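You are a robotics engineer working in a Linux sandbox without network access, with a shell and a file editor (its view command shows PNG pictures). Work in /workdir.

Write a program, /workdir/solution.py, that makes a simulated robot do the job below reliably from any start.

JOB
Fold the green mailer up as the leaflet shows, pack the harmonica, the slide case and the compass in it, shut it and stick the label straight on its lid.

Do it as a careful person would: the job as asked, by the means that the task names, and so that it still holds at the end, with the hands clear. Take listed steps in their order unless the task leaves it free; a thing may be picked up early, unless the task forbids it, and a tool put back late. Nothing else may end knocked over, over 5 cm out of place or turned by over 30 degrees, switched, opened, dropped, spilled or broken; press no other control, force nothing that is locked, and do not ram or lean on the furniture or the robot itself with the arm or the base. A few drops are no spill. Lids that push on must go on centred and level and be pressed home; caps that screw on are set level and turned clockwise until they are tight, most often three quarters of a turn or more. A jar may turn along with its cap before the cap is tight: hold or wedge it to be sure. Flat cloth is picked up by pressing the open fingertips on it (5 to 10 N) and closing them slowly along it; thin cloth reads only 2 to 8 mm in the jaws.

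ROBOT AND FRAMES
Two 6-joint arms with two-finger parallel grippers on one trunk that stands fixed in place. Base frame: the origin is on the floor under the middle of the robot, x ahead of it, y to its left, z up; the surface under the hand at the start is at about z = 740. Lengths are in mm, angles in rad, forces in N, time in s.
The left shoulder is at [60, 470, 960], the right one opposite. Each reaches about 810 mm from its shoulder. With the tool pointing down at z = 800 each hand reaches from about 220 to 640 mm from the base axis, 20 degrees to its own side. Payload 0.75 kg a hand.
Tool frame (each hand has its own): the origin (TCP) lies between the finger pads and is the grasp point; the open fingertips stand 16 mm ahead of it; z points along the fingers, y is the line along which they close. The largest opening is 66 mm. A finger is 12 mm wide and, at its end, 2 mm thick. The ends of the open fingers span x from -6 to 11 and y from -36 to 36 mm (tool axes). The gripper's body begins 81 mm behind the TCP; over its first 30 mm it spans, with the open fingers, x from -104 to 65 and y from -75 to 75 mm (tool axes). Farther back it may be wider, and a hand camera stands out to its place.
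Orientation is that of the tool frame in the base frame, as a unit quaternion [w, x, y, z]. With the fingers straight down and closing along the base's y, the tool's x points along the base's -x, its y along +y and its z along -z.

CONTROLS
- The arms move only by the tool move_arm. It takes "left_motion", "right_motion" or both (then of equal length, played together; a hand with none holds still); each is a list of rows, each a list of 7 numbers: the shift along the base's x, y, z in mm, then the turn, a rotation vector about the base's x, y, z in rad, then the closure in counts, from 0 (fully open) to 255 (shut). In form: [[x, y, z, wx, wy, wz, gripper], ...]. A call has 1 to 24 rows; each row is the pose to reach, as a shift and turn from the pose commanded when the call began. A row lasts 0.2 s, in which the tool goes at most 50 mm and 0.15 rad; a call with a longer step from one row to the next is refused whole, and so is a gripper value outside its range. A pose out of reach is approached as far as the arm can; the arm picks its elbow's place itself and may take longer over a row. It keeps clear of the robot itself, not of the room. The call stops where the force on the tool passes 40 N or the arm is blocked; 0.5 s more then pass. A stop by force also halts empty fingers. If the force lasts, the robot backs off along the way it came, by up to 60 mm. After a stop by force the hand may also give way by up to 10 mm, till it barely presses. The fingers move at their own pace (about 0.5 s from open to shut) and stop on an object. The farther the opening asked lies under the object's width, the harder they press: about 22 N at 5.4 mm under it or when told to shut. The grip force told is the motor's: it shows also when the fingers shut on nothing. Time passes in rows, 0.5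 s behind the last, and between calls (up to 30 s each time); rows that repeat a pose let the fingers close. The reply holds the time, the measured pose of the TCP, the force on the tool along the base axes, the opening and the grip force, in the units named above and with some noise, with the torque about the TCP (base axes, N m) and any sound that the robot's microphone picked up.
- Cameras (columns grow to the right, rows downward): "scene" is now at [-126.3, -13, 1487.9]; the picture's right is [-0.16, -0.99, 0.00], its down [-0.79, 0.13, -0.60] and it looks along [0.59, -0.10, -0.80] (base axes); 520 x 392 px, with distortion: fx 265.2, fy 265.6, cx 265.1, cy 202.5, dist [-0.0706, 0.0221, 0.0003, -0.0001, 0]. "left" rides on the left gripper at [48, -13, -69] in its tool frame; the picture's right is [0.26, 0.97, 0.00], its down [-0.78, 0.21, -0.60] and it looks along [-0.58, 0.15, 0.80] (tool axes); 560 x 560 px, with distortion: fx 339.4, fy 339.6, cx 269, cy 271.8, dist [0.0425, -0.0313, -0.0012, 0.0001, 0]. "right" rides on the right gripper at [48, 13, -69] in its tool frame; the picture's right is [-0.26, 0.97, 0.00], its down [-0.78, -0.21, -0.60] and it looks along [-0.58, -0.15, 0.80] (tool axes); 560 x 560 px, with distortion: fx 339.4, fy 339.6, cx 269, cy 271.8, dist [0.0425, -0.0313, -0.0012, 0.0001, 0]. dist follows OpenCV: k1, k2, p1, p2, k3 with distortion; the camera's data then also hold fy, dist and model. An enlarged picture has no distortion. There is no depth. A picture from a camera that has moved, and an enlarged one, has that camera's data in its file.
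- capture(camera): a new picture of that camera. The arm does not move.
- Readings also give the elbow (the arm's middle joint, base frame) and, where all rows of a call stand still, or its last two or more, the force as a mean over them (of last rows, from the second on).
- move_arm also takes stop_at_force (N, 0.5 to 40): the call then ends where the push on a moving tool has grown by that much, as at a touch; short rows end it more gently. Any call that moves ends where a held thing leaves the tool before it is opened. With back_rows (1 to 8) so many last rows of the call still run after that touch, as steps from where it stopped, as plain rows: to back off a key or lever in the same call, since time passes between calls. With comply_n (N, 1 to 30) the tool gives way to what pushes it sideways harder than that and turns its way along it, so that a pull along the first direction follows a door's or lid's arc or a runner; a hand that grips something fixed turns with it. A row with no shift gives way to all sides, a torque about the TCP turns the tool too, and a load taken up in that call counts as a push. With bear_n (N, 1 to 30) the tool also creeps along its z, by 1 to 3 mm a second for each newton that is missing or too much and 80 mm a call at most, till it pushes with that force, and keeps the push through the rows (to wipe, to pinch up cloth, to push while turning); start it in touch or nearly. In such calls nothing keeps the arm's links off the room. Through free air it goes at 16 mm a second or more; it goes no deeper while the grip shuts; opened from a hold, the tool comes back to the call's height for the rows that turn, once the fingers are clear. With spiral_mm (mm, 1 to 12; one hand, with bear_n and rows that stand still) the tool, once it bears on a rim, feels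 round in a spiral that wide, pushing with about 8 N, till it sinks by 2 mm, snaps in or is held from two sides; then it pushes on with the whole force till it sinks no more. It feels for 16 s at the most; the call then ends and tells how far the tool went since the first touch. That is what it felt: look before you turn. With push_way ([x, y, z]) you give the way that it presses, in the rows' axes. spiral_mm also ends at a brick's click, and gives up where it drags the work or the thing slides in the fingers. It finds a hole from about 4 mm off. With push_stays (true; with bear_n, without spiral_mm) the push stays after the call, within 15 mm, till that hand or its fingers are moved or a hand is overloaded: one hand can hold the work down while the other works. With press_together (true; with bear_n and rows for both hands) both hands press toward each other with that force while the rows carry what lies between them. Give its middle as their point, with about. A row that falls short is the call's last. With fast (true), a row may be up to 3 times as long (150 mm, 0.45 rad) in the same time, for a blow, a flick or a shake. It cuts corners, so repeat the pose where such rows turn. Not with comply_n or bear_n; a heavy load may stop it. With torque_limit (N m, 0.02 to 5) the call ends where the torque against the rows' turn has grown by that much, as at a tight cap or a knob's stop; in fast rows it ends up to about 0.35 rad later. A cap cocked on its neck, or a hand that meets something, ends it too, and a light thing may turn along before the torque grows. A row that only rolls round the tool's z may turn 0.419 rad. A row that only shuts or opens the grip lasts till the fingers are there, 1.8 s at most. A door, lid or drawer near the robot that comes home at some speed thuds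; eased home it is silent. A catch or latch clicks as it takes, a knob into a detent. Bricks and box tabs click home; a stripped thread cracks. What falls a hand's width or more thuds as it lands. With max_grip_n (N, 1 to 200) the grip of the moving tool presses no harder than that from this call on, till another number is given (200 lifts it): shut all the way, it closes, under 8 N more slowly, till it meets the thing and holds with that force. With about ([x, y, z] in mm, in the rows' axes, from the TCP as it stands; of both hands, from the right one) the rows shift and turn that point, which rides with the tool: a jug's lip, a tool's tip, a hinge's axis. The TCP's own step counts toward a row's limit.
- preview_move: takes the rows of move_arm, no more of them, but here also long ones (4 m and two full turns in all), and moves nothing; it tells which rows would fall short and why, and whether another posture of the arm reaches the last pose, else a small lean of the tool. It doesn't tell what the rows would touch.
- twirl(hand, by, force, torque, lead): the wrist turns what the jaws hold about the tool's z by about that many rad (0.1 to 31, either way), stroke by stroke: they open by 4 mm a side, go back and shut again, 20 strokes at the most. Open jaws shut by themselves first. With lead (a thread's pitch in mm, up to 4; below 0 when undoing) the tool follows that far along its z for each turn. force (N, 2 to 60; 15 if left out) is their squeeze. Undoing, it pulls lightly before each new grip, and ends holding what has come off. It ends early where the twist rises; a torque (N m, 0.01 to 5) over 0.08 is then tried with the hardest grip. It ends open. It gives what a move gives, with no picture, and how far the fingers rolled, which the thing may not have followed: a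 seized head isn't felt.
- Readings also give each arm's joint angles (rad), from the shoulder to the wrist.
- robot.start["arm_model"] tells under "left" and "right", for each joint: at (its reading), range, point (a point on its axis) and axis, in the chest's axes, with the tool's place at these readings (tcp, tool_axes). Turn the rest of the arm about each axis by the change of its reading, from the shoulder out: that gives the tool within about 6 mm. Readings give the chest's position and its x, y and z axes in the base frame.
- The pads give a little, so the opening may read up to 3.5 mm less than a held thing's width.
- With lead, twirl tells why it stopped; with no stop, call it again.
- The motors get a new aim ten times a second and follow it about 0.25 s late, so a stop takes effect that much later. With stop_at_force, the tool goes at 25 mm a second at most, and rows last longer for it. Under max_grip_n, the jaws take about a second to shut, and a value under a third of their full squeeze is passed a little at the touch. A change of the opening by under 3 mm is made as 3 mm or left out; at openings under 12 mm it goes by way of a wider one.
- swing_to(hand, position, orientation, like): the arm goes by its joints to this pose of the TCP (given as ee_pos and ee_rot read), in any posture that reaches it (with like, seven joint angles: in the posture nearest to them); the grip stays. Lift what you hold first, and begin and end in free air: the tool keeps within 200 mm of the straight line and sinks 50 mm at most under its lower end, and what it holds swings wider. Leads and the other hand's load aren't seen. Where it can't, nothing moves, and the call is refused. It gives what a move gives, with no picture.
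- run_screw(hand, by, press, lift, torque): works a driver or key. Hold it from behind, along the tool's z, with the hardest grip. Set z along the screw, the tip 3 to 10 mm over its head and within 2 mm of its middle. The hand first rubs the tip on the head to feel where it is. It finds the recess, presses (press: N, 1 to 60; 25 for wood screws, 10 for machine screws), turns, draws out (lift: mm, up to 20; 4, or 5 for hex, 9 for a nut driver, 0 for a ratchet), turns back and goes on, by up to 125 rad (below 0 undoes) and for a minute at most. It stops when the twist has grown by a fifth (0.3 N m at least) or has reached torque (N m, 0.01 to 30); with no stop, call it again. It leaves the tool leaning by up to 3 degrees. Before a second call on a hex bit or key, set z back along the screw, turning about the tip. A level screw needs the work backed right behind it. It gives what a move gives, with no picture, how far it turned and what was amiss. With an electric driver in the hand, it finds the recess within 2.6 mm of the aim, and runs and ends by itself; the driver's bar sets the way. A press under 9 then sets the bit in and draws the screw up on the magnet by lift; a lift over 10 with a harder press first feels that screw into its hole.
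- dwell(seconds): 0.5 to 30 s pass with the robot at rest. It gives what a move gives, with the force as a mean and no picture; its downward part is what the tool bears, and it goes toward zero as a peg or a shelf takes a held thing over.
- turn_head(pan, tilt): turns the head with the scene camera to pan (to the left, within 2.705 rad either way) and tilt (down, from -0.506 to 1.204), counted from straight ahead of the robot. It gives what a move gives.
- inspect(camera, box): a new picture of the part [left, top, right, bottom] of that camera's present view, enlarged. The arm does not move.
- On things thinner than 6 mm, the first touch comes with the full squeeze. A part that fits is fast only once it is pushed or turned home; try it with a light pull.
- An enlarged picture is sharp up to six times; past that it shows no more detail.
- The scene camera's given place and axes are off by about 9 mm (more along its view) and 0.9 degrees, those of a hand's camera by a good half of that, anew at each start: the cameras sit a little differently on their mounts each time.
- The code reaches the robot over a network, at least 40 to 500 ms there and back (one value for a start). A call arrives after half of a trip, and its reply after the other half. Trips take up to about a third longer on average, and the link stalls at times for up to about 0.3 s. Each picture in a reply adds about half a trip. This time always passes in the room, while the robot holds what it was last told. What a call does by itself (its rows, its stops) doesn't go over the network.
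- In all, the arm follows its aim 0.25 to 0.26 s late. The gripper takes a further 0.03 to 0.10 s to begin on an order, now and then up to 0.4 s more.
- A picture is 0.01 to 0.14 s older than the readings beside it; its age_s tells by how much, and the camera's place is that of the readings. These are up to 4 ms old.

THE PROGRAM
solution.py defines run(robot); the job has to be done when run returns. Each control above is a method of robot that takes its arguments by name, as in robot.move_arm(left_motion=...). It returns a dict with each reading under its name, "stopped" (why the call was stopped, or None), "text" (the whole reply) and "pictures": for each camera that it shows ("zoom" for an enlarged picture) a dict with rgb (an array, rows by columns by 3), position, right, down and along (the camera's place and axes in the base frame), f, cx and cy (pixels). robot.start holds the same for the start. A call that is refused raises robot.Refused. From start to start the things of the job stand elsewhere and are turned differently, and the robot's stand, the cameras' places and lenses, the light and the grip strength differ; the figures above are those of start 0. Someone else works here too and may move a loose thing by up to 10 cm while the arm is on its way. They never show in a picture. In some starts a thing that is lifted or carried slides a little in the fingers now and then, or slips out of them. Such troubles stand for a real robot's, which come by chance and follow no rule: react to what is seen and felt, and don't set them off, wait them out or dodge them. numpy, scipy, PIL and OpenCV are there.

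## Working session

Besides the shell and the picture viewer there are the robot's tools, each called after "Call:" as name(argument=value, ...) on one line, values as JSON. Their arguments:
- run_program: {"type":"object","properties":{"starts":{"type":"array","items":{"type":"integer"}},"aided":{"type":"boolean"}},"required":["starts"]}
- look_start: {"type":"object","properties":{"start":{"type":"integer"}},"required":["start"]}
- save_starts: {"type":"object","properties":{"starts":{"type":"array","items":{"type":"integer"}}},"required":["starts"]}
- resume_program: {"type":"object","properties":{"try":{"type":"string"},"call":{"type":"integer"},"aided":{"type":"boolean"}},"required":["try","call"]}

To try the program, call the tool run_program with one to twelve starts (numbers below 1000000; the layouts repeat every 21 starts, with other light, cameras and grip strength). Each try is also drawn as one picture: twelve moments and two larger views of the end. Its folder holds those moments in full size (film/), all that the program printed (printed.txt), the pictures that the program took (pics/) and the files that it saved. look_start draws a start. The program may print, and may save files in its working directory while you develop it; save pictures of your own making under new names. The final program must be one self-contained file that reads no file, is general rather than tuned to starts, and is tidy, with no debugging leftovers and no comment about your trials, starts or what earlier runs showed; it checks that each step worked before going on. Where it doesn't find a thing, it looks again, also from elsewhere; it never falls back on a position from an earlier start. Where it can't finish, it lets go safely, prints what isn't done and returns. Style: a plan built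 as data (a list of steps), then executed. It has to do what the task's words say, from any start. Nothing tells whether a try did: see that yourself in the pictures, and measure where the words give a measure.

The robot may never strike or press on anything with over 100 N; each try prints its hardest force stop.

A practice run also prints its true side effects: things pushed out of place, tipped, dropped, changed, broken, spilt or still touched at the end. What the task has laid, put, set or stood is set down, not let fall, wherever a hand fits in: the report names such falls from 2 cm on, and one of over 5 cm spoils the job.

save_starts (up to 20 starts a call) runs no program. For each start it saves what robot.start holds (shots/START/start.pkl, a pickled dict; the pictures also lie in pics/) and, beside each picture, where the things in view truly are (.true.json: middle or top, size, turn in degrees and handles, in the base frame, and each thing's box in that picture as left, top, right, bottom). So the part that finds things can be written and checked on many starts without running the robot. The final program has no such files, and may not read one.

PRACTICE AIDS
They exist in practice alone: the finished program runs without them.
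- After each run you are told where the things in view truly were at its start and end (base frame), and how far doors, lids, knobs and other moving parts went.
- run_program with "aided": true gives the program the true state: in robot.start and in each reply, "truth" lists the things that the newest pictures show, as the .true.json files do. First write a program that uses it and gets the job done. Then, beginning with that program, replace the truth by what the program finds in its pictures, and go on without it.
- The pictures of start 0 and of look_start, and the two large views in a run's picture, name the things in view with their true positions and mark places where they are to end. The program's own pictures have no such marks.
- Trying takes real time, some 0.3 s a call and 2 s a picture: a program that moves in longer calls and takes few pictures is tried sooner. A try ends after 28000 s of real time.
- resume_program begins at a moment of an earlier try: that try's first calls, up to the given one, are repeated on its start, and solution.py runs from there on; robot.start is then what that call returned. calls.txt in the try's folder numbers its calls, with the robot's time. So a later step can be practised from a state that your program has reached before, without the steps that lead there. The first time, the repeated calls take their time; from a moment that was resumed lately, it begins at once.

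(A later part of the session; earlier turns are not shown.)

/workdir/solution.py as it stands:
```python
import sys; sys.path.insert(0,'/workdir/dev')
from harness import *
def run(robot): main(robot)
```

```bash
cd /workdir && cat src/00_head.py src/10_mailer.py src/20_arms.py
```

```text
"""Fold the green mailer, pack it, shut it and label it.

The job is the list PLAN at the end of this file. Lengths are in mm, forces in N; angles are in
degrees, except joint angles and the yaw of a pose (rad). A pose is (x, y, yaw) on the table.
The mailer's frame has its origin under the middle of its floor, x to the right, y towards the
lid and z up. Hand targets are poses of the fingertips.
"""
import re
from collections import namedtuple
from itertools import product

import cv2
import numpy as np
from scipy.ndimage import map_coordinates
from scipy.optimize import least_squares
from scipy.sparse.csgraph import dijkstra
from scipy.spatial import cKDTree
from scipy.spatial.transform import Rotation

TABLE = 740.0
UP = np.array([0, 0, 1.0])
NO_POINTS = np.zeros((0, 3))
LEFT, RIGHT = -1, 1
HAND = {LEFT: "left", RIGHT: "right"}


class Failed(Exception):
    """A step did not have its effect."""


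def demand(condition, complaint):
    if not condition:
        raise Failed(complaint)


# ---------------------------------------------------------------- rotations and frames

def unit(v):
    return np.asarray(v, float) / np.linalg.norm(v)


def spin(vector):
    """The rotation matrix of a rotation vector."""
    return cv2.Rodrigues(np.array(vector, float))[0]


def turn_between(start, end):
    return Rotation.from_matrix(end @ start.T).as_rotvec()


def rot_x(degrees):
    return spin([np.radians(degrees), 0, 0])


def rot_y(degrees):
    return spin([0, np.radians(degrees), 0])


def rot_z(degrees):
    return spin([0, 0, np.radians(degrees)])


def cos_sin(degrees):
    return np.cos(np.radians(degrees)), np.sin(np.radians(degrees))


def tool_axes(fingers, jaws):
    """The orientation whose fingers point one way and close along another."""
    z = unit(fingers)
    y = unit(np.asarray(jaws, float) - z * np.dot(jaws, z))
    return np.c_[np.cross(y, z), y, z]


def frame(pose):
    return spin([0, 0, pose[2]]), np.array([pose[0], pose[1], TABLE])


def to_world(pose, points):
    rot, origin = frame(pose)
    return np.asarray(points, float) @ rot.T + origin


def to_local(pose, points):
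    rot, origin = frame(pose)
    return (np.asarray(points, float) - origin) @ rot


def lattice(xs, ys, zs):
    return np.stack(np.meshgrid(xs, ys, zs, indexing="ij"), -1).reshape(-1, 3).astype(float)


# ---------------------------------------------------------------- the mailer as a hinged model

CARD = 2.8
Panel = namedtuple("Panel", "parent hinge outward outline")


def part(side, name):
    return HAND[side] + " " + name


def make_panels():
    def square(x0, x1, y0, y1):
        return [(x0, y0), (x1, y0), (x1, y1), (x0, y1)]

    flap = [(83, 224.5), (83, 254), (81, 263.5), (76, 271), (68.5, 276), (59, 278)]
    ear = [(95, 60.5), (148, 61), (148, 97.8), (122.5, 111.8), (95, 113.8)]
    wing = [(87, 118), (96, 118.5), (105, 123.5), (126, 147.5), (137, 164), (137, 201.5), (87, 219)]
    panels = {
        "floor": Panel(None, None, None, square(-98, 98, -56.5, 56.5)),
        "front": Panel("floor", (0, -56.5), (0, -1), square(-96, 96, -115.3, -56.5)),
        "back": Panel("floor", (0, 56.5), (0, 1), square(-96, 96, 56.5, 115)),
        "lid": Panel("back", (0, 115), (0, 1), square(-88, 88, 115, 224.5)),
        "flap": Panel("lid", (0, 224.5), (0, 1), flap + [(-x, y) for x, y in flap[::-1]]),
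    }
    for s in HAND:
        for name, parent, hinge, outline in (
                ("front ear", "front", 95, [(x, -y) for x, y in ear]),
                ("back ear", "back", 95, ear),
                ("outer", "floor", 98.2, square(98.2, 156.2, -58, 58)),
                ("rim", part(s, "outer"), 156.2, square(156.2, 163, -54, 54)),
                ("inner", part(s, "rim"), 163, [(163, -54), (220.5, -51), (220.5, 51), (163, 54)]),
                ("wing", "lid", 87, wing)):
            panels[part(s, name)] = Panel(parent, (s * hinge, 0), (s, 0), [(s * x, y) for x, y in outline])
    return {name: p._replace(outline=np.array(p.outline, float)) for name, p in panels.items()}


PANELS = make_panels()
FOLDS = [name.replace("inner", "roll") for name in PANELS if not name.endswith(("floor", "rim"))]


def borders(outline):
    """The corners, next corners and outward normals of a convex outline."""
    ends = np.roll(outline, -1, 0)
    normals = (ends - outline)[:, ::-1] * [1, -1] / np.linalg.norm(ends - outline, axis=1)[:, None]
    return outline, ends, normals * np.sign((outline[0] - outline.mean(0)) @ normals[0])


def within(outline, points):
    corners, _, normals = borders(outline)
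    return (points[:, :2] @ normals.T - (corners * normals).sum(1)).max(1) < 0


def cut_edges(outline):
    """Short pieces (start, end, outward normal) of an outline where no other panel joins it."""
    pieces = []
    for a, b, normal in zip(*borders(outline)):
        stops = np.linspace(a, b, int(np.linalg.norm(b - a) / 8) + 2)
        pieces += [(p, q, normal) for p, q in zip(stops, stops[1:])]
    pieces = np.array(pieces)
    beyond = (pieces[:, 0] + pieces[:, 1]) / 2 + 1.5 * pieces[:, 2]
    return pieces[~np.any([within(p.outline, beyond) for p in PANELS.values()], 0)]


def at_height(points, z):
    return np.concatenate([points, np.full(points.shape[:-1] + (1,), z)], -1)


def fill(outline):
    low, high = outline.min(0) + .5, outline.max(0) - .5
    points = lattice(*[np.linspace(a, b, int((b - a) / 11) + 2) for a, b in zip(low, high)], [CARD / 2])
    return np.vstack([points[within(outline, points)], at_height(outline, CARD / 2)])


CUTS = {name: cut_edges(p.outline) for name, p in PANELS.items()}
FILLS = {name: fill(p.outline) for name, p in PANELS.items()}


def fold_frames(folds):
    """Each panel's (rotation, shift) in the mailer's frame. A side's 'roll' is its rim's and
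    its inner wall's folds together."""
    frames = {"floor": (np.eye(3), np.zeros(3))}
    for name, panel in list(PANELS.items())[1:]:
        rolled = name.endswith(("rim", "inner"))
        angle = folds.get(name.split()[0] + " roll", 0) / 2 if rolled else folds.get(name, 0)
        rot = spin(np.radians(angle) * np.array([panel.outward[1], -panel.outward[0], 0]))
        hinge = np.array([*panel.hinge, CARD / 2])
        outer_rot, shift = frames[panel.parent]
        frames[name] = outer_rot @ rot, outer_rot @ (hinge - rot @ hinge) + shift
    return frames


def on_panel(folds, name, x, y, off=0):
    """Where the point (x, y) of the flat blank lies, off its middle plane towards the inside."""
    rot, shift = fold_frames(folds)[name]
    return rot @ [x, y, CARD / 2 + off] + shift


def card_points(pose, folds):
    return to_world(pose, np.vstack([FILLS[name] @ rot.T + shift
                                     for name, (rot, shift) in fold_frames(folds).items()]))


# ---------------------------------------------------------------- the arms

TIP = np.array([2.5, 0, 16.0])
LINKS = np.array([[0, 0, 0], [59.55, 0, 300], [0, 0, 200], [0, 0, 100], [0, 0, 104.7], [0, 0, 95]])
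JOINT_ENDS = np.array([[-3.05, -1.815, .035, -3.05, -1.83, -3.05], [3.05, 1.222, 3.1, 3.05, 2.199, 3.05]])
JOINT_STIFFNESS = np.array([100, 265, 227, 60, 210, 60.0])
DOWN = np.diag([-1.0, 1, -1])
OPEN = 66
Order = namedtuple("Order", "tcp axes width")


class Aim(namedtuple("Aim", "tip axes width force", defaults=(None, (0, 0, 0)))):
    """A pose of the fingertips, the opening (None keeps it) and the force to push with."""

    def shifted(self, by):
        return self._replace(tip=np.add(self.tip, by))

    def backed(self, by):
        return self.shifted(-by * self.axes[:, 2])

    def opened(self, width):
        return self._replace(width=width)

    def pushing(self, force):
        return self._replace(force=np.multiply(force, 1.0))

    def mirrored(self, side):
        flip = np.array([side, 1, 1])
        return Aim(flip * self.tip, flip[:, None] * self.axes * [1, side, 1], self.width, flip * self.force)

    def based(self, pose, side):
        """In the base frame, an aim that is written for the right hand in the frame of this pose.
        The left hand works in its mirror image."""
        rot, aim = frame(pose)[0], self.mirrored(side)
        return Aim(to_world(pose, aim.tip), rot @ aim.axes, aim.width, rot @ aim.force)

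    def seen_from(self, pose, side):
        rot = frame(pose)[0]
        return Aim(to_local(pose, self.tip), rot.T @ self.axes, self.width, rot.T @ self.force).mirrored(side)


def shoulder(side):
    return np.array([60, -470 * side, 960.0])


def forward(side, joints):
    """TCP, tool axes, and each joint's point and axis. The joints may be a stack of postures."""
    rot, point, pivots, axes = np.eye(3), shoulder(side) + 0 * joints[..., :3], [], []
    for k, link in enumerate(LINKS):
        axis = np.array([0, 0, side] if k in (0, 3, 5) else [0, 1, 0])
        rot = rot @ Rotation.from_rotvec(joints[..., k, None] * axis).as_matrix()
        pivots.append(point)
        axes.append(rot @ axis)
        point = point + rot @ link
    return point, rot, np.stack(pivots, -2), np.stack(axes, -2)


def postures(side, aim):
    """The joints that reach an aim, with the wrist bent down and with it bent up."""
    wrist = aim.tip - aim.axes @ (TIP + [0, 0, 200]) - shoulder(side)
    upper, fore = np.hypot(59.55, 300), 300
    bend = (wrist @ wrist - upper ** 2 - fore ** 2) / (2 * upper * fore)
    if bend > 1:
        raise Failed("a place is out of reach")
    bend, crank, swivel = np.arccos(bend), np.arctan2(59.55, 300), np.arctan2(wrist[1], wrist[0])
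    lift = (np.arctan2(np.hypot(*wrist[:2]), wrist[2])
            - np.arctan2(fore * np.sin(bend), upper + fore * np.cos(bend)))
    forearm = spin([0, 0, swivel]) @ spin([0, lift + bend, 0])
    a, b, c = Rotation.from_matrix(forearm.T @ aim.axes).as_euler("ZYZ")
    return [np.array([swivel, lift - crank, bend + crank, *angles]) * [side, 1, 1, side, 1, side]
            for angles in ((a, b, c), (a - np.copysign(np.pi, a), -b, c - np.copysign(np.pi, c)))]


def freedom(side, aims, bent_up=False):
    """How many degrees the joints keep from their ends and from a straight wrist along these aims."""
    try:
        joints = np.unwrap([postures(side, aim)[bent_up] for aim in aims], axis=0)
    except Failed:
        return -90
    return np.degrees(min((joints - JOINT_ENDS[0]).min(), (JOINT_ENDS[1] - joints).min(),
                          abs(joints[:, 4]).min(), joints[:, 2].min() - .45))


def joint_lag(side, joints, heading):
    """How far weight and friction leave the joints off their command when they head that way."""
    _, axes, pivots, joint_axes = forward(side, joints)
    centres = np.vstack([.3 * pivots[1] + .7 * pivots[2], (pivots[2:5] + pivots[3:]) / 2,
                         pivots[5] + axes @ [-12, 0, -5]])
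    weights = np.outer([.79, .32, .41, .115, .85], -9.81e-3 * UP)
    upper, fore = (joint_axes[k] @ np.cross(centres[k - 1:] - pivots[k], weights[k - 1:]).sum(0) for k in (1, 2))
    sag = np.array([0, .07 + .145 * upper, .1 * fore, 0, .05, 0])
    friction = np.array([.13, .145 * upper - .09, .55, .15, .25, .2])
    return np.radians(sag - friction * heading)


def tip_slopes(side, joints):
    """How the fingertips shift with each joint, a row each."""
    tcp, axes, pivots, joint_axes = forward(side, joints)
    return np.cross(joint_axes, tcp + axes @ TIP - pivots)


class Arm:
    """One arm: its readings, the errors in them, and what it was last told."""

    def __init__(self, side, reading):
        self.side = side
        self.errors = np.zeros(12)  # six joint offsets, then the turn and the shift of the camera's mount
        self.read(reading)
        self.rest()

    @property
    def offsets(self):
        return self.errors[:6]

    def read(self, reading):
        name = HAND[self.side]
        self.joints = np.delete(reading[name + "_joint angles"], 2)
        self.tcp, self.width = np.array(reading[name + "_ee_pos"]), reading[name + "_width"]
        self.squeeze = reading[name + "_grasp_force"]

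    def true_aim(self):
        tcp, axes = forward(self.side, self.joints + self.offsets)[:2]
        return Aim(self.tcp + tcp - forward(self.side, self.joints)[0] + axes @ TIP, axes, self.width)

    def miss(self):
        return np.linalg.norm(self.true_aim().tip - self.aim.tip)

    def rest(self):
        self.aim = self.true_aim()
        self.planned, self.heading, self.trim = self.joints, np.zeros(6), np.zeros(6)
        self.order = self.command(self.width)

    def command(self, width):
        joints = self.planned - joint_lag(self.side, self.planned, self.heading) + self.trim
        return Order(*forward(self.side, joints)[:2], width)

    def head_for(self, aim):
        """The command under which the soft joints bring the fingertips to the aim and push there."""
        joints = min(postures(self.side, aim), key=lambda q: abs(q - self.planned).sum()) - self.offsets
        joints += tip_slopes(self.side, joints) @ aim.force / 1000 / JOINT_STIFFNESS
        self.heading = np.clip(self.heading + (joints - self.planned) / np.radians(.08), -1, 1)
        self.aim, self.planned, self.trim = aim, joints, .9 * self.trim
        return self.command(aim.width)

    def correct(self, error):
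        """The command that takes this error out of the fingertips' place."""
        slopes = tip_slopes(self.side, self.joints)[:3]
        for k, change in enumerate(-np.linalg.solve(slopes @ slopes.T + 400 * np.eye(3), slopes @ error)):
            if abs(change) * np.linalg.norm(slopes[k]) < .4:
                continue
            goes_on = self.heading[k] * np.sign(change) > .9
            self.trim[k] = change + (self.trim[k] if goes_on else self.joints[k] - self.planned[k])
            self.heading[k] = np.sign(change)
        return self.command(self.aim.width)


def between(start, end, share):
    """The aim or command part of the way from one to another."""
    return type(start)(*[spin(share * turn_between(a, b)) @ a if np.ndim(a) == 2 else a + share * np.subtract(b, a)
                         for a, b in zip(start, end)])


def in_rows(start, ends, step, turn):
    """Rows that lead all hands through the ends, in steps of at most that length, turn and 3 N."""
    rows = []
    for end in ends:
        sizes = [np.linalg.norm(turn_between(start[s].axes, e.axes)) / turn for s, e in end.items()]
        sizes += [np.linalg.norm(np.subtract(a, b)) / most for s in end
                  for a, b, most in zip(start[s][::3], end[s][::3], (step, 3))]
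        count = max(1, int(np.ceil(max(sizes) - 1e-6)))
        rows += [{s: between(start[s], end[s], (k + 1) / count) for s in end} for k in range(count)]
        start = end
    return rows


class Rig:
    """Both arms, moved by aims in the base frame."""

    def __init__(self, robot):
        self.robot = robot
        self.arms = {side: Arm(side, robot.start) for side in HAND}
        self.hold_still()

    def read(self, reply):
        for arm in self.arms.values():
            arm.read(reply)
        return reply

    def wait(self, seconds):
        self.read(self.robot.dwell(seconds=seconds))

    def set_order(self, arm):
        x, y, z, w = Rotation.from_matrix(arm.order.axes).as_quat()
        return self.read(self.robot.swing_to(hand=HAND[arm.side], position=arm.order.tcp.tolist(),
                                             orientation=np.array([w, x, y, z]).tolist(),
                                             like=np.insert(arm.planned, 2, 0).tolist()))

    def hold_still(self):
        """Command both hands to where they stand, which gives rows a known origin again."""
        for arm in self.arms.values():
            width = arm.order.width
            arm.rest()
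            arm.aim, arm.order = arm.aim.opened(width), arm.order._replace(width=width)
            try:
                self.set_order(arm)
            except self.robot.Refused:
                arm.order = Order(*forward(arm.side, arm.joints)[:2], width)

    def swing(self, side, joints):
        """Go by the joints, through free air, to these true joint angles; by rows where that is refused."""
        arm = self.arms[side]
        arm.planned, arm.trim = joints - arm.offsets, np.zeros(6)
        arm.heading = np.sign(arm.planned - arm.joints)
        tcp, axes = forward(side, joints)[:2]
        before = arm.order
        arm.aim, arm.order = Aim(tcp + axes @ TIP, axes, before.width), arm.command(before.width)
        try:
            stopped = self.set_order(arm)["stopped"]
        except self.robot.Refused:
            goal, arm.order, stopped = arm.order, before, None
            self.play([{side: goal}])
        if stopped:
            self.hold_still()
            raise Failed(stopped)

    def send(self, rows, options):
        motions = {HAND[side] + "_motion": [
            [*(row[side].tcp - arm.order.tcp).tolist(), *turn_between(arm.order.axes, row[side].axes).tolist(),
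             int(round(255 * (1 - np.clip(row[side].width / OPEN, 0, 1))))] for row in rows]
            for side, arm in self.arms.items() if side in rows[0]}
        reply = self.read(self.robot.move_arm(**motions, **options))
        for side, order in rows[-1].items():
            self.arms[side].order = order
        return reply

    def play(self, rows, **options):
        """Send rows of commands and return the replies' text. Card that slides off a finger stops
        a call; the rows then go on."""
        said, stops = "", 0
        while rows:
            orders = {side: arm.order for side, arm in self.arms.items()}
            rows = in_rows(orders, rows, 46, .125)
            far = [k for k, row in enumerate(rows)
                   if any(np.linalg.norm(turn_between(orders[s].axes, row[s].axes)) > 1.3 for s in row)]
            count = min(24, len(rows), *far)
            reply = self.send(rows[:count], options)
            said += reply["text"]
            short = re.search(r"short by ([\d.]+) mm", reply["text"])
            if reply["stopped"] or short:
                plans = {side: dict(vars(arm)) for side, arm in self.arms.items()}
                self.hold_still()
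                stops += 1
                harmless = "left the tool" in reply["stopped"] if reply["stopped"] else float(short[1]) < 5
                if stops > 6 or not harmless:
                    raise Failed(reply["stopped"] or "a place is out of reach")
                for side, arm in self.arms.items():
                    vars(arm).update({key: plans[side][key] for key in ("aim", "planned", "heading", "trim")})
                if reply["stopped"]:
                    count = int(re.search(r"row (\d+)", reply["stopped"])[1]) - 1
                rows = [{**orders, **row} for row in rows]
            rows = rows[count:]
        return said

    def move(self, ways, step=25, turn=.11, hold=0, **options):
        """Lead hands along equally long lists of aims, at step mm and turn rad a row at most."""
        start = {side: self.arms[side].aim for side in ways}
        ends, last = [], start
        for aims in zip(*ways.values()):
            last = {s: a.opened(last[s].width if a.width is None else a.width) for s, a in zip(ways, aims)}
            ends.append(last)
        rows = in_rows(start, ends + ends[-1:] * hold, step, turn)
        orders = [{s: self.arms[s].head_for(aim) for s, aim in row.items()} for row in rows]
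        return self.play(orders, **options)

    def settle(self, side):
        """Bring the fingertips close to their aim in free air."""
        arm = self.arms[side]
        for _ in range(3):
            error = arm.true_aim().tip - arm.aim.tip
            if np.linalg.norm(error) < 1.8:
                break
            self.play([{side: arm.correct(.7 * error)}])


# ---------------------------------------------------------------- ways through free air

HAND_BALLS = np.array([(0, y, -93, 21) for y in range(-60, 61, 20)] + [(0, 0, z, 38) for z in range(-225, -120, 25)]
                      + [(-108, 0, -117, 29), (-85, 0, -117, 29), (-50, 0, -122, 20), (49, 0, -78, 25)])
FINGER_BALLS = np.array([(2.5, 1, 11, 7), (2, 4, -2, 11), (1, 9, -20, 18), (0, 15, -45, 25), (0, 17, -68, 24)])
ROOMY = 25


def hand_balls(width):
    """Balls (x, y, z, radius) in the tool frame that cover a hand."""
    finger = FINGER_BALLS + [0, width / 2, 0, 0]
    return np.vstack([HAND_BALLS, finger, finger * [1, -1, 1, 1]])


def arm_balls(side, joints, width, load=()):
    """Centres and radii of balls that cover an arm and its load in a stack of postures."""
    tcp, axes, pivots, _ = forward(side, joints)
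    balls = np.vstack([hand_balls(width), *load])
    shares = np.linspace(0, .85, 7)[:, None]
    forearm = pivots[:, None, 2] * (1 - shares) + pivots[:, None, 4] * shares
    return (np.hstack([tcp[:, None] + balls[:, :3] @ axes.transpose(0, 2, 1), forearm]),
            np.r_[balls[:, 3], np.full(len(shares), 40)])


def free_room(tree, points):
    """How far points are from the obstacles in the tree and from the robot's trunk."""
    return np.minimum(tree.query(points, distance_upper_bound=80)[0],
                      np.maximum(points[..., 0] - 168, points[..., 2] - 873))


class Router:
    """Finds joint postures that lead one arm clear of the table, the things, the trunk and the other arm."""

    def __init__(self, rig, side, obstacles, load=()):
        self.side, self.arm, self.load = side, rig.arms[side], load
        other = rig.arms[-side]
        centres, self.other_radii = arm_balls(-side, (other.joints + other.offsets)[None], other.width)
        self.other, self.tree = centres[0], cKDTree(obstacles)

    def room(self, joints):
        centres, radii = arm_balls(self.side, joints, self.arm.width, self.load)
        gaps = [free_room(self.tree, centres), centres[..., 2] - TABLE,
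                (np.linalg.norm(centres[:, :, None] - self.other, axis=-1) - self.other_radii).min(-1)]
        return (np.min(gaps, 0) - radii).min(1)

    def leg_cost(self, start, end):
        length = np.linalg.norm((end - start) * [1, 1, 1, .4, .5, .3])
        room = self.room(np.linspace(start, end, int(length / .03) + 2))
        return .1 + length + (np.maximum(0, ROOMY - room) ** 2).sum() / 400 + 30 * (room.min() < 0)

    def stops_near(self, joints):
        tcp, axes = forward(self.side, joints)[:2]
        aim, out = Aim(tcp + axes @ TIP, axes), np.array([0, -self.side, 0])
        for by in (70 * UP, 150 * UP, -80 * axes[:, 2], 60 * UP + 120 * out, 140 * UP + 200 * out):
            if freedom(self.side, [aim.shifted(by)], bool(joints[4] < 0)) > 2:
                yield postures(self.side, aim.shifted(by))[bool(joints[4] < 0)]

    def route(self, goal):
        start = self.arm.joints + self.arm.offsets
        if self.room(np.linspace(start, goal, 40)).min() > ROOMY:
            return [start, goal]
        stops = [start, goal, *self.stops_near(start), *self.stops_near(goal), postures(self.side, home(self.side))[0]]
        costs = np.zeros((len(stops), len(stops)))
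        for i, j in zip(*np.triu_indices(len(stops), 1)):
            costs[i, j] = self.leg_cost(stops[i], stops[j])
        before = dijkstra(costs, directed=False, indices=1, return_predecessors=True)[1]
        way = [0]
        while way[-1] != 1:
            way.append(before[way[-1]])
        return [stops[k] for k in way]


def home(side):
    return Aim(np.array([280, -430.0 * side, 1000]), DOWN)
```

```bash
cd /workdir && cat src/50_job.py src/60_handling.py src/90_plan.py; cat dev/harness.py
```

```text
# ---------------------------------------------------------------- the robot at its table

class Job:
    """The robot and what it knows of the table. Aims are given in the mailer's frame, with x
    towards the side of the hand that they are for."""

    def __init__(self, robot):
        self.robot, self.rig = robot, Rig(robot)
        self.state = {"x": 350, "y": 0, "yaw": -90, **dict.fromkeys(FOLDS, 0)}
        self.scene, self.scene_error = None, np.zeros(6)
        self.things = {}
        self.leaflet = self.backdrop = self.covered = NO_POINTS
        self.load, self.taken_from = {LEFT: (), RIGHT: ()}, None

    @property
    def pose(self):
        return np.array([self.state["x"], self.state["y"], np.radians(self.state["yaw"])])

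    @pose.setter
    def pose(self, pose):
        self.state.update(x=pose[0], y=pose[1], yaw=np.degrees(pose[2]))

    def locked(self, side):
        return self.state[part(side, "outer")] > 80

    def overview(self):
        self.scene = self.robot.capture(camera="scene")["pictures"]["scene"]
        return nudged(self.scene, self.scene_error)

    def zoom(self, points, margin=30):
        """An enlarged scene picture of these points and margin mm around them."""
        view = nudged(self.scene, self.scene_error)
        pixels = project(view, points)
        border = margin * view["f"] / np.linalg.norm(np.mean(points, 0) - view["position"])
        box = np.clip([pixels.min(0) - border, pixels.max(0) + border], 0, view["rgb"].shape[1::-1])
        demand((box[1] - box[0]).min() > 8, "a place is out of sight")
        reply = self.robot.inspect(camera="scene", box=[int(v) for v in box.ravel()])
        return nudged(reply["pictures"]["zoom"], self.scene_error)

    def hand_picture(self, side):
        arm = self.rig.arms[side]
        return hand_view(side, arm.joints, self.robot.capture(camera=HAND[side])["pictures"][HAND[side]], arm.errors)

    def search(self):
        """Find the mailer anew in the whole scene."""
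        tracker = Tracker(self.overview(), self.backdrop)
        self.state = tracker.refine(tracker.jump(tracker.jump(self.state)), dict(x=30, y=30, yaw=10), (4, 4, 2, 1))

    def look(self, *changed, **spread):
        """Update the mailer's pose and folds. The changed folds may be anywhere; spread tells
        by how many degrees others may have moved."""
        loose = [wall for wall in ("front", "back") if self.state[wall] > 30 and not any(map(self.locked, HAND))]
        spread = {"x": 10, "y": 10, "yaw": 5, **dict.fromkeys(loose, 3), **dict.fromkeys(changed, 10), **spread}
        for _ in range(3):
            tracker = Tracker(self.zoom(card_points(self.pose, self.state)), self.backdrop,
                              to_world(self.pose, self.covered))
            state = tracker.refine(tracker.scan(self.state, changed), spread)
            if tracker.misfit(state) < .1:
                self.state = state
                return
            self.search()
        raise Failed("the mailer is not to be made out")

    def zoom_on(self, corners, height):
        return self.zoom(at_height(lattice(*np.transpose(corners), [0])[:, :2], TABLE + height), 0)

    def scan_table(self, find, height, first_areas):
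        """What find(view, corners) gives first, in these areas and then all over the table."""
        tiles = [around((x, y), 190) for x in (370, 620) for y in (-400, 400, -150, 150, -600, 600)]
        for corners in [*first_areas, *tiles]:
            found = find(self.zoom_on(corners, height), corners)
            if found is not None:
                return found
        return None

    def locate_item(self, name):
        known = [self.things[n] for n in (name, "board") if n in self.things]
        block = self.scan_table(lambda view, corners: find_item(view, name, corners, .72), BOARD_TOP,
                                [around(thing.pose, 180) for thing in known])
        if block is None:
            raise Failed(f"the {name} is not to be found")
        self.things[name] = block
        return block

    def locate_label(self):
        label = self.scan_table(find_label, FEEDER_SIZE[2], [around(self.things["feeder"].pose, 150)]
                                if "feeder" in self.things else [around((400, 330), 190)])
        if label is None:
            raise Failed("the label is not to be found")
        self.things["feeder"] = feeder_under(label)
        return label

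    def locate_things(self):
        view = self.overview()
        self.leaflet, self.backdrop, board = leaflet_points(view), green_backdrop(view), find_board(view)
        if board:
            self.things["board"] = board
        self.locate_label()
        for name in ITEMS:
            self.locate_item(name)

    def surroundings(self):
        return np.vstack([self.leaflet, *[thing.points() for thing in self.things.values()]])

    def obstacles(self):
        return np.vstack([card_points(self.pose, self.state), self.surroundings()])

    def go(self, side, aim, bent_up=False):
        """Take a hand through free air to an aim in the base frame."""
        stops = Router(self.rig, side, self.obstacles(), self.load[side]).route(postures(side, aim)[bent_up])
        for start, end in zip(stops, stops[1:]):
            for joints in np.linspace(start, end, int(abs(end - start).max() / .9) + 2)[1:]:
                self.rig.swing(side, joints)

    def park(self, *sides):
        for side in sides or HAND:
            if np.linalg.norm(self.rig.arms[side].aim.tip - home(side).tip) > 1:
                self.go(side, home(side))

    def travel(self, side, aim, bent_up=False, pose=None):
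        self.go(side, aim.based(self.pose if pose is None else pose, side), bent_up)

    def confirm(self):
        """Make sure that the mailer has not been moved."""
        before = self.pose
        self.look()
        demand(np.linalg.norm((self.pose - before) * [1, 1, 100]) < 12, "the mailer was moved")

    def hover(self, aims):
        for side, aim in aims.items():
            self.travel(side, aim)
        self.confirm()

    def here(self, side):
        return self.rig.arms[side].aim.seen_from(self.pose, side)

    def together(self, ways, pose=None, **options):
        pose = self.pose if pose is None else pose
        return self.rig.move({side: [aim.based(pose, side) for aim in aims] for side, aims in ways.items()}, **options)

    def move(self, side, *aims, **options):
        return self.together({side: aims}, **options)

# ---------------------------------------------------------------- holding and moving the mailer

SQUARE = -np.pi / 2
ACROSS, DEEP = np.eye(3)[:2]


def leaning(azimuth, tilt, roll):
    """Fingers down, with the hand's body tilted towards an azimuth and rolled about the fingers."""
    return rot_z(azimuth) @ rot_y(tilt) @ tool_axes(-UP, -DEEP) @ rot_z(roll)


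def sideways(tilt, bracket_in_front=False):
    """Fingers down and closing across the mailer, with the hand's body tilted to the right."""
    return leaning(0, tilt, -90 if bracket_in_front else 90)


def by_finger(point, axes, width, towards, force=(0, 0, 0)):
    """The aim that puts at a point the one fingertip which lies towards that side of the hand."""
    return Aim(point - axes[:, 1] * np.sign(axes[:, 1] @ towards) * width / 2, axes, width, force)


def on_card(x, y, axes):
    """The shut fingertips in touch with card that lies on the table."""
    return Aim(np.array([x, y, CARD + 6 * abs(axes[2, 0]) + 2 * abs(axes[2, 1])]), axes, 0)


def press_on(job, aims, force, approach=100 * UP):
    """Bring each hand down on its aim and keep it pressing."""
    job.hover({side: aim.shifted(approach) for side, aim in aims.items()})
    job.together({s: [a.shifted(.7 * approach), a.shifted(.06 * approach)] for s, a in aims.items()})
    job.together({s: [a, a.pushing(-force * UP)] for s, a in aims.items()}, step=3)
    job.confirm()


def lift_off(job, *sides, approach=100 * UP):
    eased = {side: job.here(side).pushing((0, 0, 0)) for side in sides}
    job.together({side: [aim, aim.shifted(approach)] for side, aim in eased.items()})


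def wrist_bend(job, side, aims):
    """Whether these aims are better reached with the wrist bent up."""
    based = [aim.based(job.pose, side) for aim in aims]
    return bool(freedom(side, based, True) > freedom(side, based, False))


UNDER_LID = np.array([0, -45, 130])
FLOOR_BRACE = Aim(np.array([0, -6, 4.0]), rot_x(12) @ sideways(0, True), OPEN)


def sliding_grips(job):
    """Where to press to slide the mailer, how hard and from where to come. Two hands can turn it.
    With things in it, it is not pressed but pinched by its front wall."""
    if job.state["lid"] > 70:
        return {RIGHT: Aim(np.array([0, 0, 60.0]), leaning(0, 20, 0), OPEN)}, 14, 70 * UP
    if len(job.covered):
        return {RIGHT: Aim(np.array([24, -56.5, 40]), rot_x(10) @ leaning(0, 0, 0), 24)}, 0, 70 * UP
    if max(job.state["left outer"], job.state["right outer"]) > 15:
        return {RIGHT: FLOOR_BRACE}, 14, UNDER_LID
    x, y, axes = (75, 70, sideways(25)) if job.state["back"] < 10 else (125, -18, sideways(4, True))
    return {side: on_card(x, y, rot_z(side * (-90 - job.state["yaw"])) @ axes) for side in HAND}, 12, 90 * UP


class Crowding:
    """Rates places of the mailer by how close they bring it, and hands at work on it, to the
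    things, the trunk and the ends of the joints. The work is a list of (side, aims)."""

    def __init__(self, job, work):
        self.work, self.tree = work, cKDTree(job.surroundings())
        self.card = to_local(job.pose, card_points(job.pose, job.state))[::2]
        aims = [aim.mirrored(side) for side, aims in work for aim in aims]
        self.centres = np.vstack([a.tip + (hand_balls(a.width)[:, :3] - TIP) @ a.axes.T for a in aims])
        self.radii = np.tile(hand_balls(0)[:, 3], len(aims))

    def of_card(self, pose):
        return max(0, 15 - self.tree.query(to_world(pose, self.card), distance_upper_bound=15)[0].min()) ** 2

    def __call__(self, pose):
        room = (free_room(self.tree, to_world(pose, self.centres)) - self.radii).min()
        free = min(max(freedom(side, [a.based(pose, side) for a in aims], bent_up) for bent_up in (False, True))
                   for side, aims in self.work)
        return self.of_card(pose) + max(0, 12 - room) ** 2 + max(0, 12 - free) ** 2


def slide_mailer(job, goal, crowding):
    grips, force, approach = sliding_grips(job)
    start, middle = job.pose, (job.pose + goal) / 2
    detours = [np.r_[middle[:2] + (dx, dy), yaw] for dx in (0, -30) for dy in (0, -30, 30)
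               for yaw in (middle[2], start[2], goal[2])]
    path = min((np.vstack([np.linspace(start, via, 5)[:-1], np.linspace(via, goal, 5)]) for via in detours),
               key=lambda poses: sum(map(crowding.of_card, poses)) + np.linalg.norm(poses[4] - middle) / 3)
    press_on(job, grips, force, approach)
    if not force:
        job.move(RIGHT, grips[RIGHT].opened(0), hold=3, max_grip_n=18)
    ways = {}
    for side, grip in grips.items():
        tips = np.array([grip.based(pose, side).tip for pose in path])
        ways[side] = [Aim(b, grip.based(start, side).axes, None, force * (.3 * unit(b - a + 1e-6 * UP) - UP))
                      for a, b in zip(tips, tips[1:])]
    job.rig.move(ways, step=10)
    job.pose = goal
    if not force:
        job.move(RIGHT, grips[RIGHT], hold=2, max_grip_n=200)
    lift_off(job, *grips, approach=approach)
    job.park()


def make_room(job, *work):
    """With the hands out of the way, see where the mailer is, and slide it to where there is room
    for the work."""
    job.park()
    for _ in range(4):
        job.look()
        crowding, turnable = Crowding(job, work), len(sliding_grips(job)[0]) == 2
        askew = turnable and abs(job.pose[2] - SQUARE) > np.radians(6)
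        if not askew and crowding(job.pose) < 20:
            return
        xs = range(345, 430, 10)
        places = lattice(xs, range(-130, 131, 10), [SQUARE if turnable else job.pose[2]])
        costs = np.array([crowding(place) for place in places])
        if not askew and min(costs) > .6 * crowding(job.pose) - 15:
            return
        nearby = cv2.blur(np.minimum(costs, 200).reshape(len(xs), -1), (3, 3), borderType=cv2.BORDER_REPLICATE).ravel()
        costs += nearby / 2 + np.linalg.norm(places - job.pose, axis=1) / 20
        slide_mailer(job, places[costs.argmin()], crowding)
    raise Failed("the mailer does not slide to a free place")


# ---------------------------------------------------------------- the plan

def let_go(job):
    """Put back what is carried, ease both hands, open what they grip, draw them back and park them."""
    if job.taken_from and job.rig.arms[RIGHT].width > 8:
        job.go(RIGHT, job.taken_from.shifted(110 * UP))
        job.rig.move({RIGHT: [job.taken_from.shifted(15 * UP), job.taken_from.shifted(1 * UP)]}, step=10)
        release(job, OPEN, 60)
    job.load[RIGHT], job.taken_from = (), None
    for side, arm in sorted(job.rig.arms.items(), key=lambda item: -item[1].aim.tip[2]):
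        eased = arm.aim.pushing((0, 0, 0))
        if eased.tip[2] < TABLE + 200:
            if arm.squeeze > 4 and not job.load[side]:
                eased = eased.opened(min(OPEN, arm.width + 20))
            job.rig.move({side: [eased]}, hold=2, max_grip_n=200)
            job.rig.move({side: [arm.aim.backed(40), arm.aim.backed(70).shifted(40 * UP)]}, step=15)
    job.park()


Step = namedtuple("Step", "aim action arguments folds", defaults=((), ()))
PLAN = [
    Step("find the things and calibrate", survey),
    Step("square the blank", square_blank),
    Step("raise the front wall", raise_front, (), ["front"]),
    Step("raise the back wall", raise_back, (), ["back", HANDLE]),
    Step("fold the right ears in", fold_ears, [RIGHT], ["right front ear", "right back ear"]),
    Step("fold the left ears in", fold_ears, [LEFT], ["left front ear", "left back ear"]),
    Step("raise the right side wall", raise_side, [RIGHT], ["right outer", "right roll"]),
    Step("lock the right side wall", lock_side, [RIGHT], ["right outer", "right roll"]),
    Step("raise the left side wall", raise_side, [LEFT], ["left outer", "left roll"]),
    Step("lock the left side wall", lock_side, [LEFT], ["left outer", "left roll"]),
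    Step("fold the right wing", fold_wing, [RIGHT], ["right wing"]),
    Step("fold the left wing", fold_wing, [LEFT], ["left wing"]),
    *[Step(f"pack the {name}", pack, [name]) for name in ITEMS],
    Step("fold the tuck flap", fold_flap, (), ["flap"]),
    Step("shut the lid", shut_lid, (), ["lid", "flap"]),
    Step("lay the label on the lid", lay_label),
    Step("press the label on", press_label),
]
TRIES = 3


def carry_out(job, step):
    for _ in range(TRIES):
        try:
            step.action(job, *step.arguments)
            return True
        except (Failed, job.robot.Refused) as trouble:
            print(f"Trouble while trying to {step.aim}: {trouble}")
        try:
            let_go(job)
            job.look(*step.folds)
        except (Failed, job.robot.Refused) as trouble:
            print(f"Trouble while letting go: {trouble}")
    return False


def run(robot):
    job = Job(robot)
    for number, step in enumerate(PLAN):
        if not carry_out(job, step):
            print("Not done:", "; ".join(step.aim for step in PLAN[number:]))
            return
    print("The mailer is folded, packed, shut and labelled.")
"""logging proxy, truth comparison and snapshots round the program in src/"""
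import sys,pickle,re,copy,traceback,time; sys.path.insert(0,'/workdir/dev')
import numpy as np, build
P=build.module(write=False)
np.set_printoptions(precision=1,suppress=True,linewidth=200)
NAMES={'front wall':'front','back wall':'back','lid':'lid','tuck flap':'flap'}
for h in ('left','right'):
    NAMES.update({h+' front ear':h+' front ear',h+' back ear':h+' back ear',h+' outer wall':h+' outer',h+' lid wing':h+' wing',h+' wall top':h+' rim',h+' inner wall':h+' inner'})
def ab(k): return {'front':'F','back':'B','lid':'L','flap':'T'}.get(k) or (k[0]+'t' if k.endswith('rim') else ''.join(w[0] for w in k.split()))
class Proxy:
    def __init__(s,robot,n=0):
        s.r=robot; s.start=robot.start; s.Refused=robot.Refused; s.n=n; s.log=[]; s.T={}; s.job=None; s.last=dict(robot.start); s.out=open('trace.txt','w'); s.pics=0; s.truth(robot.start)
    def truth(s,r):
        for t in r.get('truth') or []: s.T[t['name'].replace('green mailer ','')]={**t,'n':s.n}
    def trace(s,*a): print(s.n,*a,file=s.out,flush=True)
    def __getattr__(s,name):
        def call(**kw):
            fr=[f for f in traceback.extract_stack() if f.filename=='prog' or f.filename.endswith('solution.py')]
            where='>'.join('%s:%d'%(f.name,f.lineno) for f in fr if f.name not in('run','send','play','move','together','push','set_order','swing','go','travel','call','<module>','attempt','carry_out'))
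            r=getattr(s.r,name)(**kw); s.n+=1; s.truth(r); s.last.update(r); J=s.job
            e=dict(n=s.n,name=name,where=where,time=r.get('time'),text=r['text'],T=copy.deepcopy(s.T) if r.get('truth') else None,pictures={k:{a:b for a,b in v.items() if a!='rgb'} for k,v in r.get('pictures',{}).items()},kw={k:v for k,v in kw.items() if 'motion' not in k})
            if J is not None:
                e.update(state=dict(J.state),scene_error=J.scene_error,errors={k:a.errors for k,a in J.rig.arms.items()},joints={k:np.delete(s.last[h+'_joint angles'],2) for k,h in P.HAND.items()},things=dict((k,tuple(v)) for k,v in J.things.items()),leaflet=J.leaflet[:,0].min(initial=999),shift=getattr(J,'shift',None))
            s.log.append(e)
            extra=' | '.join(l for l in r['text'].split('\n') if l.startswith(('stopped','heard')) or 'out of reach' in l).replace('; the commanded pose is now the measured one','')
            if name in('move_arm','dwell') and J is not None:
                t=''
                for k,h in P.HAND.items():
                    if name=='dwell' or h+'_motion' in kw:
                        a=copy.copy(J.rig.arms[k]); a.read(r); Rb=P.frame(J.pose)[0]; tip=a.true_aim().tip
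                        t+=' |%s %s e%s f%s w%.0f/%.0f'%(h[0],P.to_local(J.pose,tip).round().astype(int),(Rb.T@(tip-a.aim.tip)).round(1),(Rb.T@r[h+'_ft_force']).round().astype(int),r[h+'_width'],r[h+'_grasp_force'])
                s.trace('%.0f'%r['time'],where,t,extra)
            elif name!='swing_to' or extra: s.trace(name,where,extra)
            if extra and 'left the tool' not in extra and 'click' not in extra: print(s.n,where,extra[:150])
            return r
        return call
    def true_state(s):
        o={NAMES[k]:t['now'] for k,t in s.T.items() if k in NAMES and t['n']==s.n and 'now' in t}
        t=s.T.get('green mailer')
        if t: o.update(x=t['centre'][0],y=t['centre'][1],yaw=t['yaw'],tilt=t['tilt'])
        return o
    def compare(s,state):
        o=s.true_state(); sh=getattr(s.job,'shift',np.zeros(3))
        t='%.0f,%.0f,%.1f'%tuple(state[k] for k in P.POSE)
        if 'x' not in o: return t+' '+' '.join('%s=%.0f'%(ab(k),state[k]) for k in P.FOLDS if abs(state[k])>3)
        t+=' d%s%s '%((np.array([state[k]-o[k] for k in P.POSE])-sh),' TILT%d'%o['tilt'] if o['tilt'] else '')
        for k in P.FOLDS:
            w='%d+%d'%(o.get(k[:-4]+'rim',-1),o.get(k[:-4]+'inner',-1)) if 'roll' in k else '%d'%o[k] if k in o else '?'
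            if abs(state[k])>3 or w not in('?','0','-1','1','0+0','-1+-1','2','-2'): t+='%s=%.0f/%s '%(ab(k),state[k],w)
        return t
def start(robot,resume=None):
    """returns the job; resume=(run folder, call)"""
    px=Proxy(robot,resume[1] if resume else 0)
    if resume:
        job=P.Job.__new__(P.Job); job.__dict__.update(pickle.load(open('/workdir/runs/%s/snap_%d.pkl'%resume,'rb'))); job.robot=job.rig.robot=px; job.__dict__.setdefault('taken_from',None); job.__dict__.setdefault('covered',P.NO_POINTS); job.__dict__.setdefault('backdrop',P.NO_POINTS)
        for h in P.HAND.values():
            if h+'_width' not in px.last: px.last.update(job.last)
    else: job=P.Job(px)
    px.job=job; return job
def snap(job,tag=''):
    px=job.robot; job.robot=job.rig.robot=None; job.last={k:v for k,v in px.last.items() if k not in('pictures','arm_model')}
    pickle.dump(dict(job.__dict__),open('snap_%d.pkl'%px.n,'wb')); job.robot=job.rig.robot=px; px.trace('SNAP',tag)
def finish(job): pickle.dump(job.robot.log,open('log.pkl','wb'))
_look=P.Job.look
def look(job,*a,**k):
    _look(job,*a,**k); job.robot.trace('LOOK',job.robot.compare(job.state))
P.Job.look=look
def peek(job,tag=''):
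    job.zoom(P.card_points(job.pose,job.state),70); o=job.robot.true_state()
    t=' '.join('%s=%d'%(ab(k) if k not in('x','y','yaw','tilt') else k,v) for k,v in o.items() if abs(v)>=2); job.robot.trace('PEEK',tag,t); return t
P.peek=peek
P.note=lambda job,*a: job.robot.trace('NOTE',*a)
def true_pose(job):
    import blank
    T={k:v for k,v in job.robot.T.items() if v['n']==job.robot.n}; T['green mailer']=job.robot.T['green mailer']; p=blank.truepose(T); return np.array([p[0],p[1],np.degrees(p[2])])
def main(robot,resume=None,first=0,last=99,tries=None,before=None):
    job=start(robot,resume); px=job.robot
    if tries: P.TRIES=tries
    try:
        if before: before(job)
        for i,step in enumerate(P.PLAN):
            if not first<=i<=last: continue
            snap(job,'%d %s'%(i,step.aim)); n=px.n; ok=P.carry_out(job,step)
            if i==0 and ok:
                job.look()
                if px.T: job.shift=np.array([job.state[k] for k in P.POSE])-true_pose(job)
            line=[l for l in open('trace.txt') if ' LOOK ' in l][-1].split('LOOK')[1].strip()
            px.trace('END',i,step.aim,ok,line)
            if not ok: print('FAILED',i,step.aim,'@%d'%n,line); break
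        else: print('ok to',min(last,len(P.PLAN)-1),'@%d'%px.n,line)
        snap(job,'end')
    finally: finish(job)
```

```bash
cd /workdir && cat dev/rolls2.py; python3 dev/rolls2.py 098_start* 100_start* 101_start* 2>/dev/null | cut -c1-170 | head -220; ls runs | tail -30
```

```text
import sys,re,pickle
for r in sys.argv[1:]:
    print(r); step=-1; seen=set()
    for l in open('/workdir/runs/%s/trace.txt'%r):
        m=re.search(r'SNAP (\d+)',l)
        if m: step=int(m[1])
        if step==7 and 'PEEK' in l:
            t=l.split()[2]
            if t in('on','up','50','level','32','shut') and t not in seen: seen.add(t); print('   ',l.strip())
098_start*
092_start7
093_start0
093_start11
093_start3
093_start7
094_start11
095_start11
096_start11
097_start11
098_start0
098_start1
098_start2
098_start4
098_start5
098_start6
099_start11
100_start1
100_start10
100_start3
100_start7
100_start8
100_start9
101_start1
101_start10
101_start12
101_start13
101_start14
101_start15
101_start3
101_start7
```

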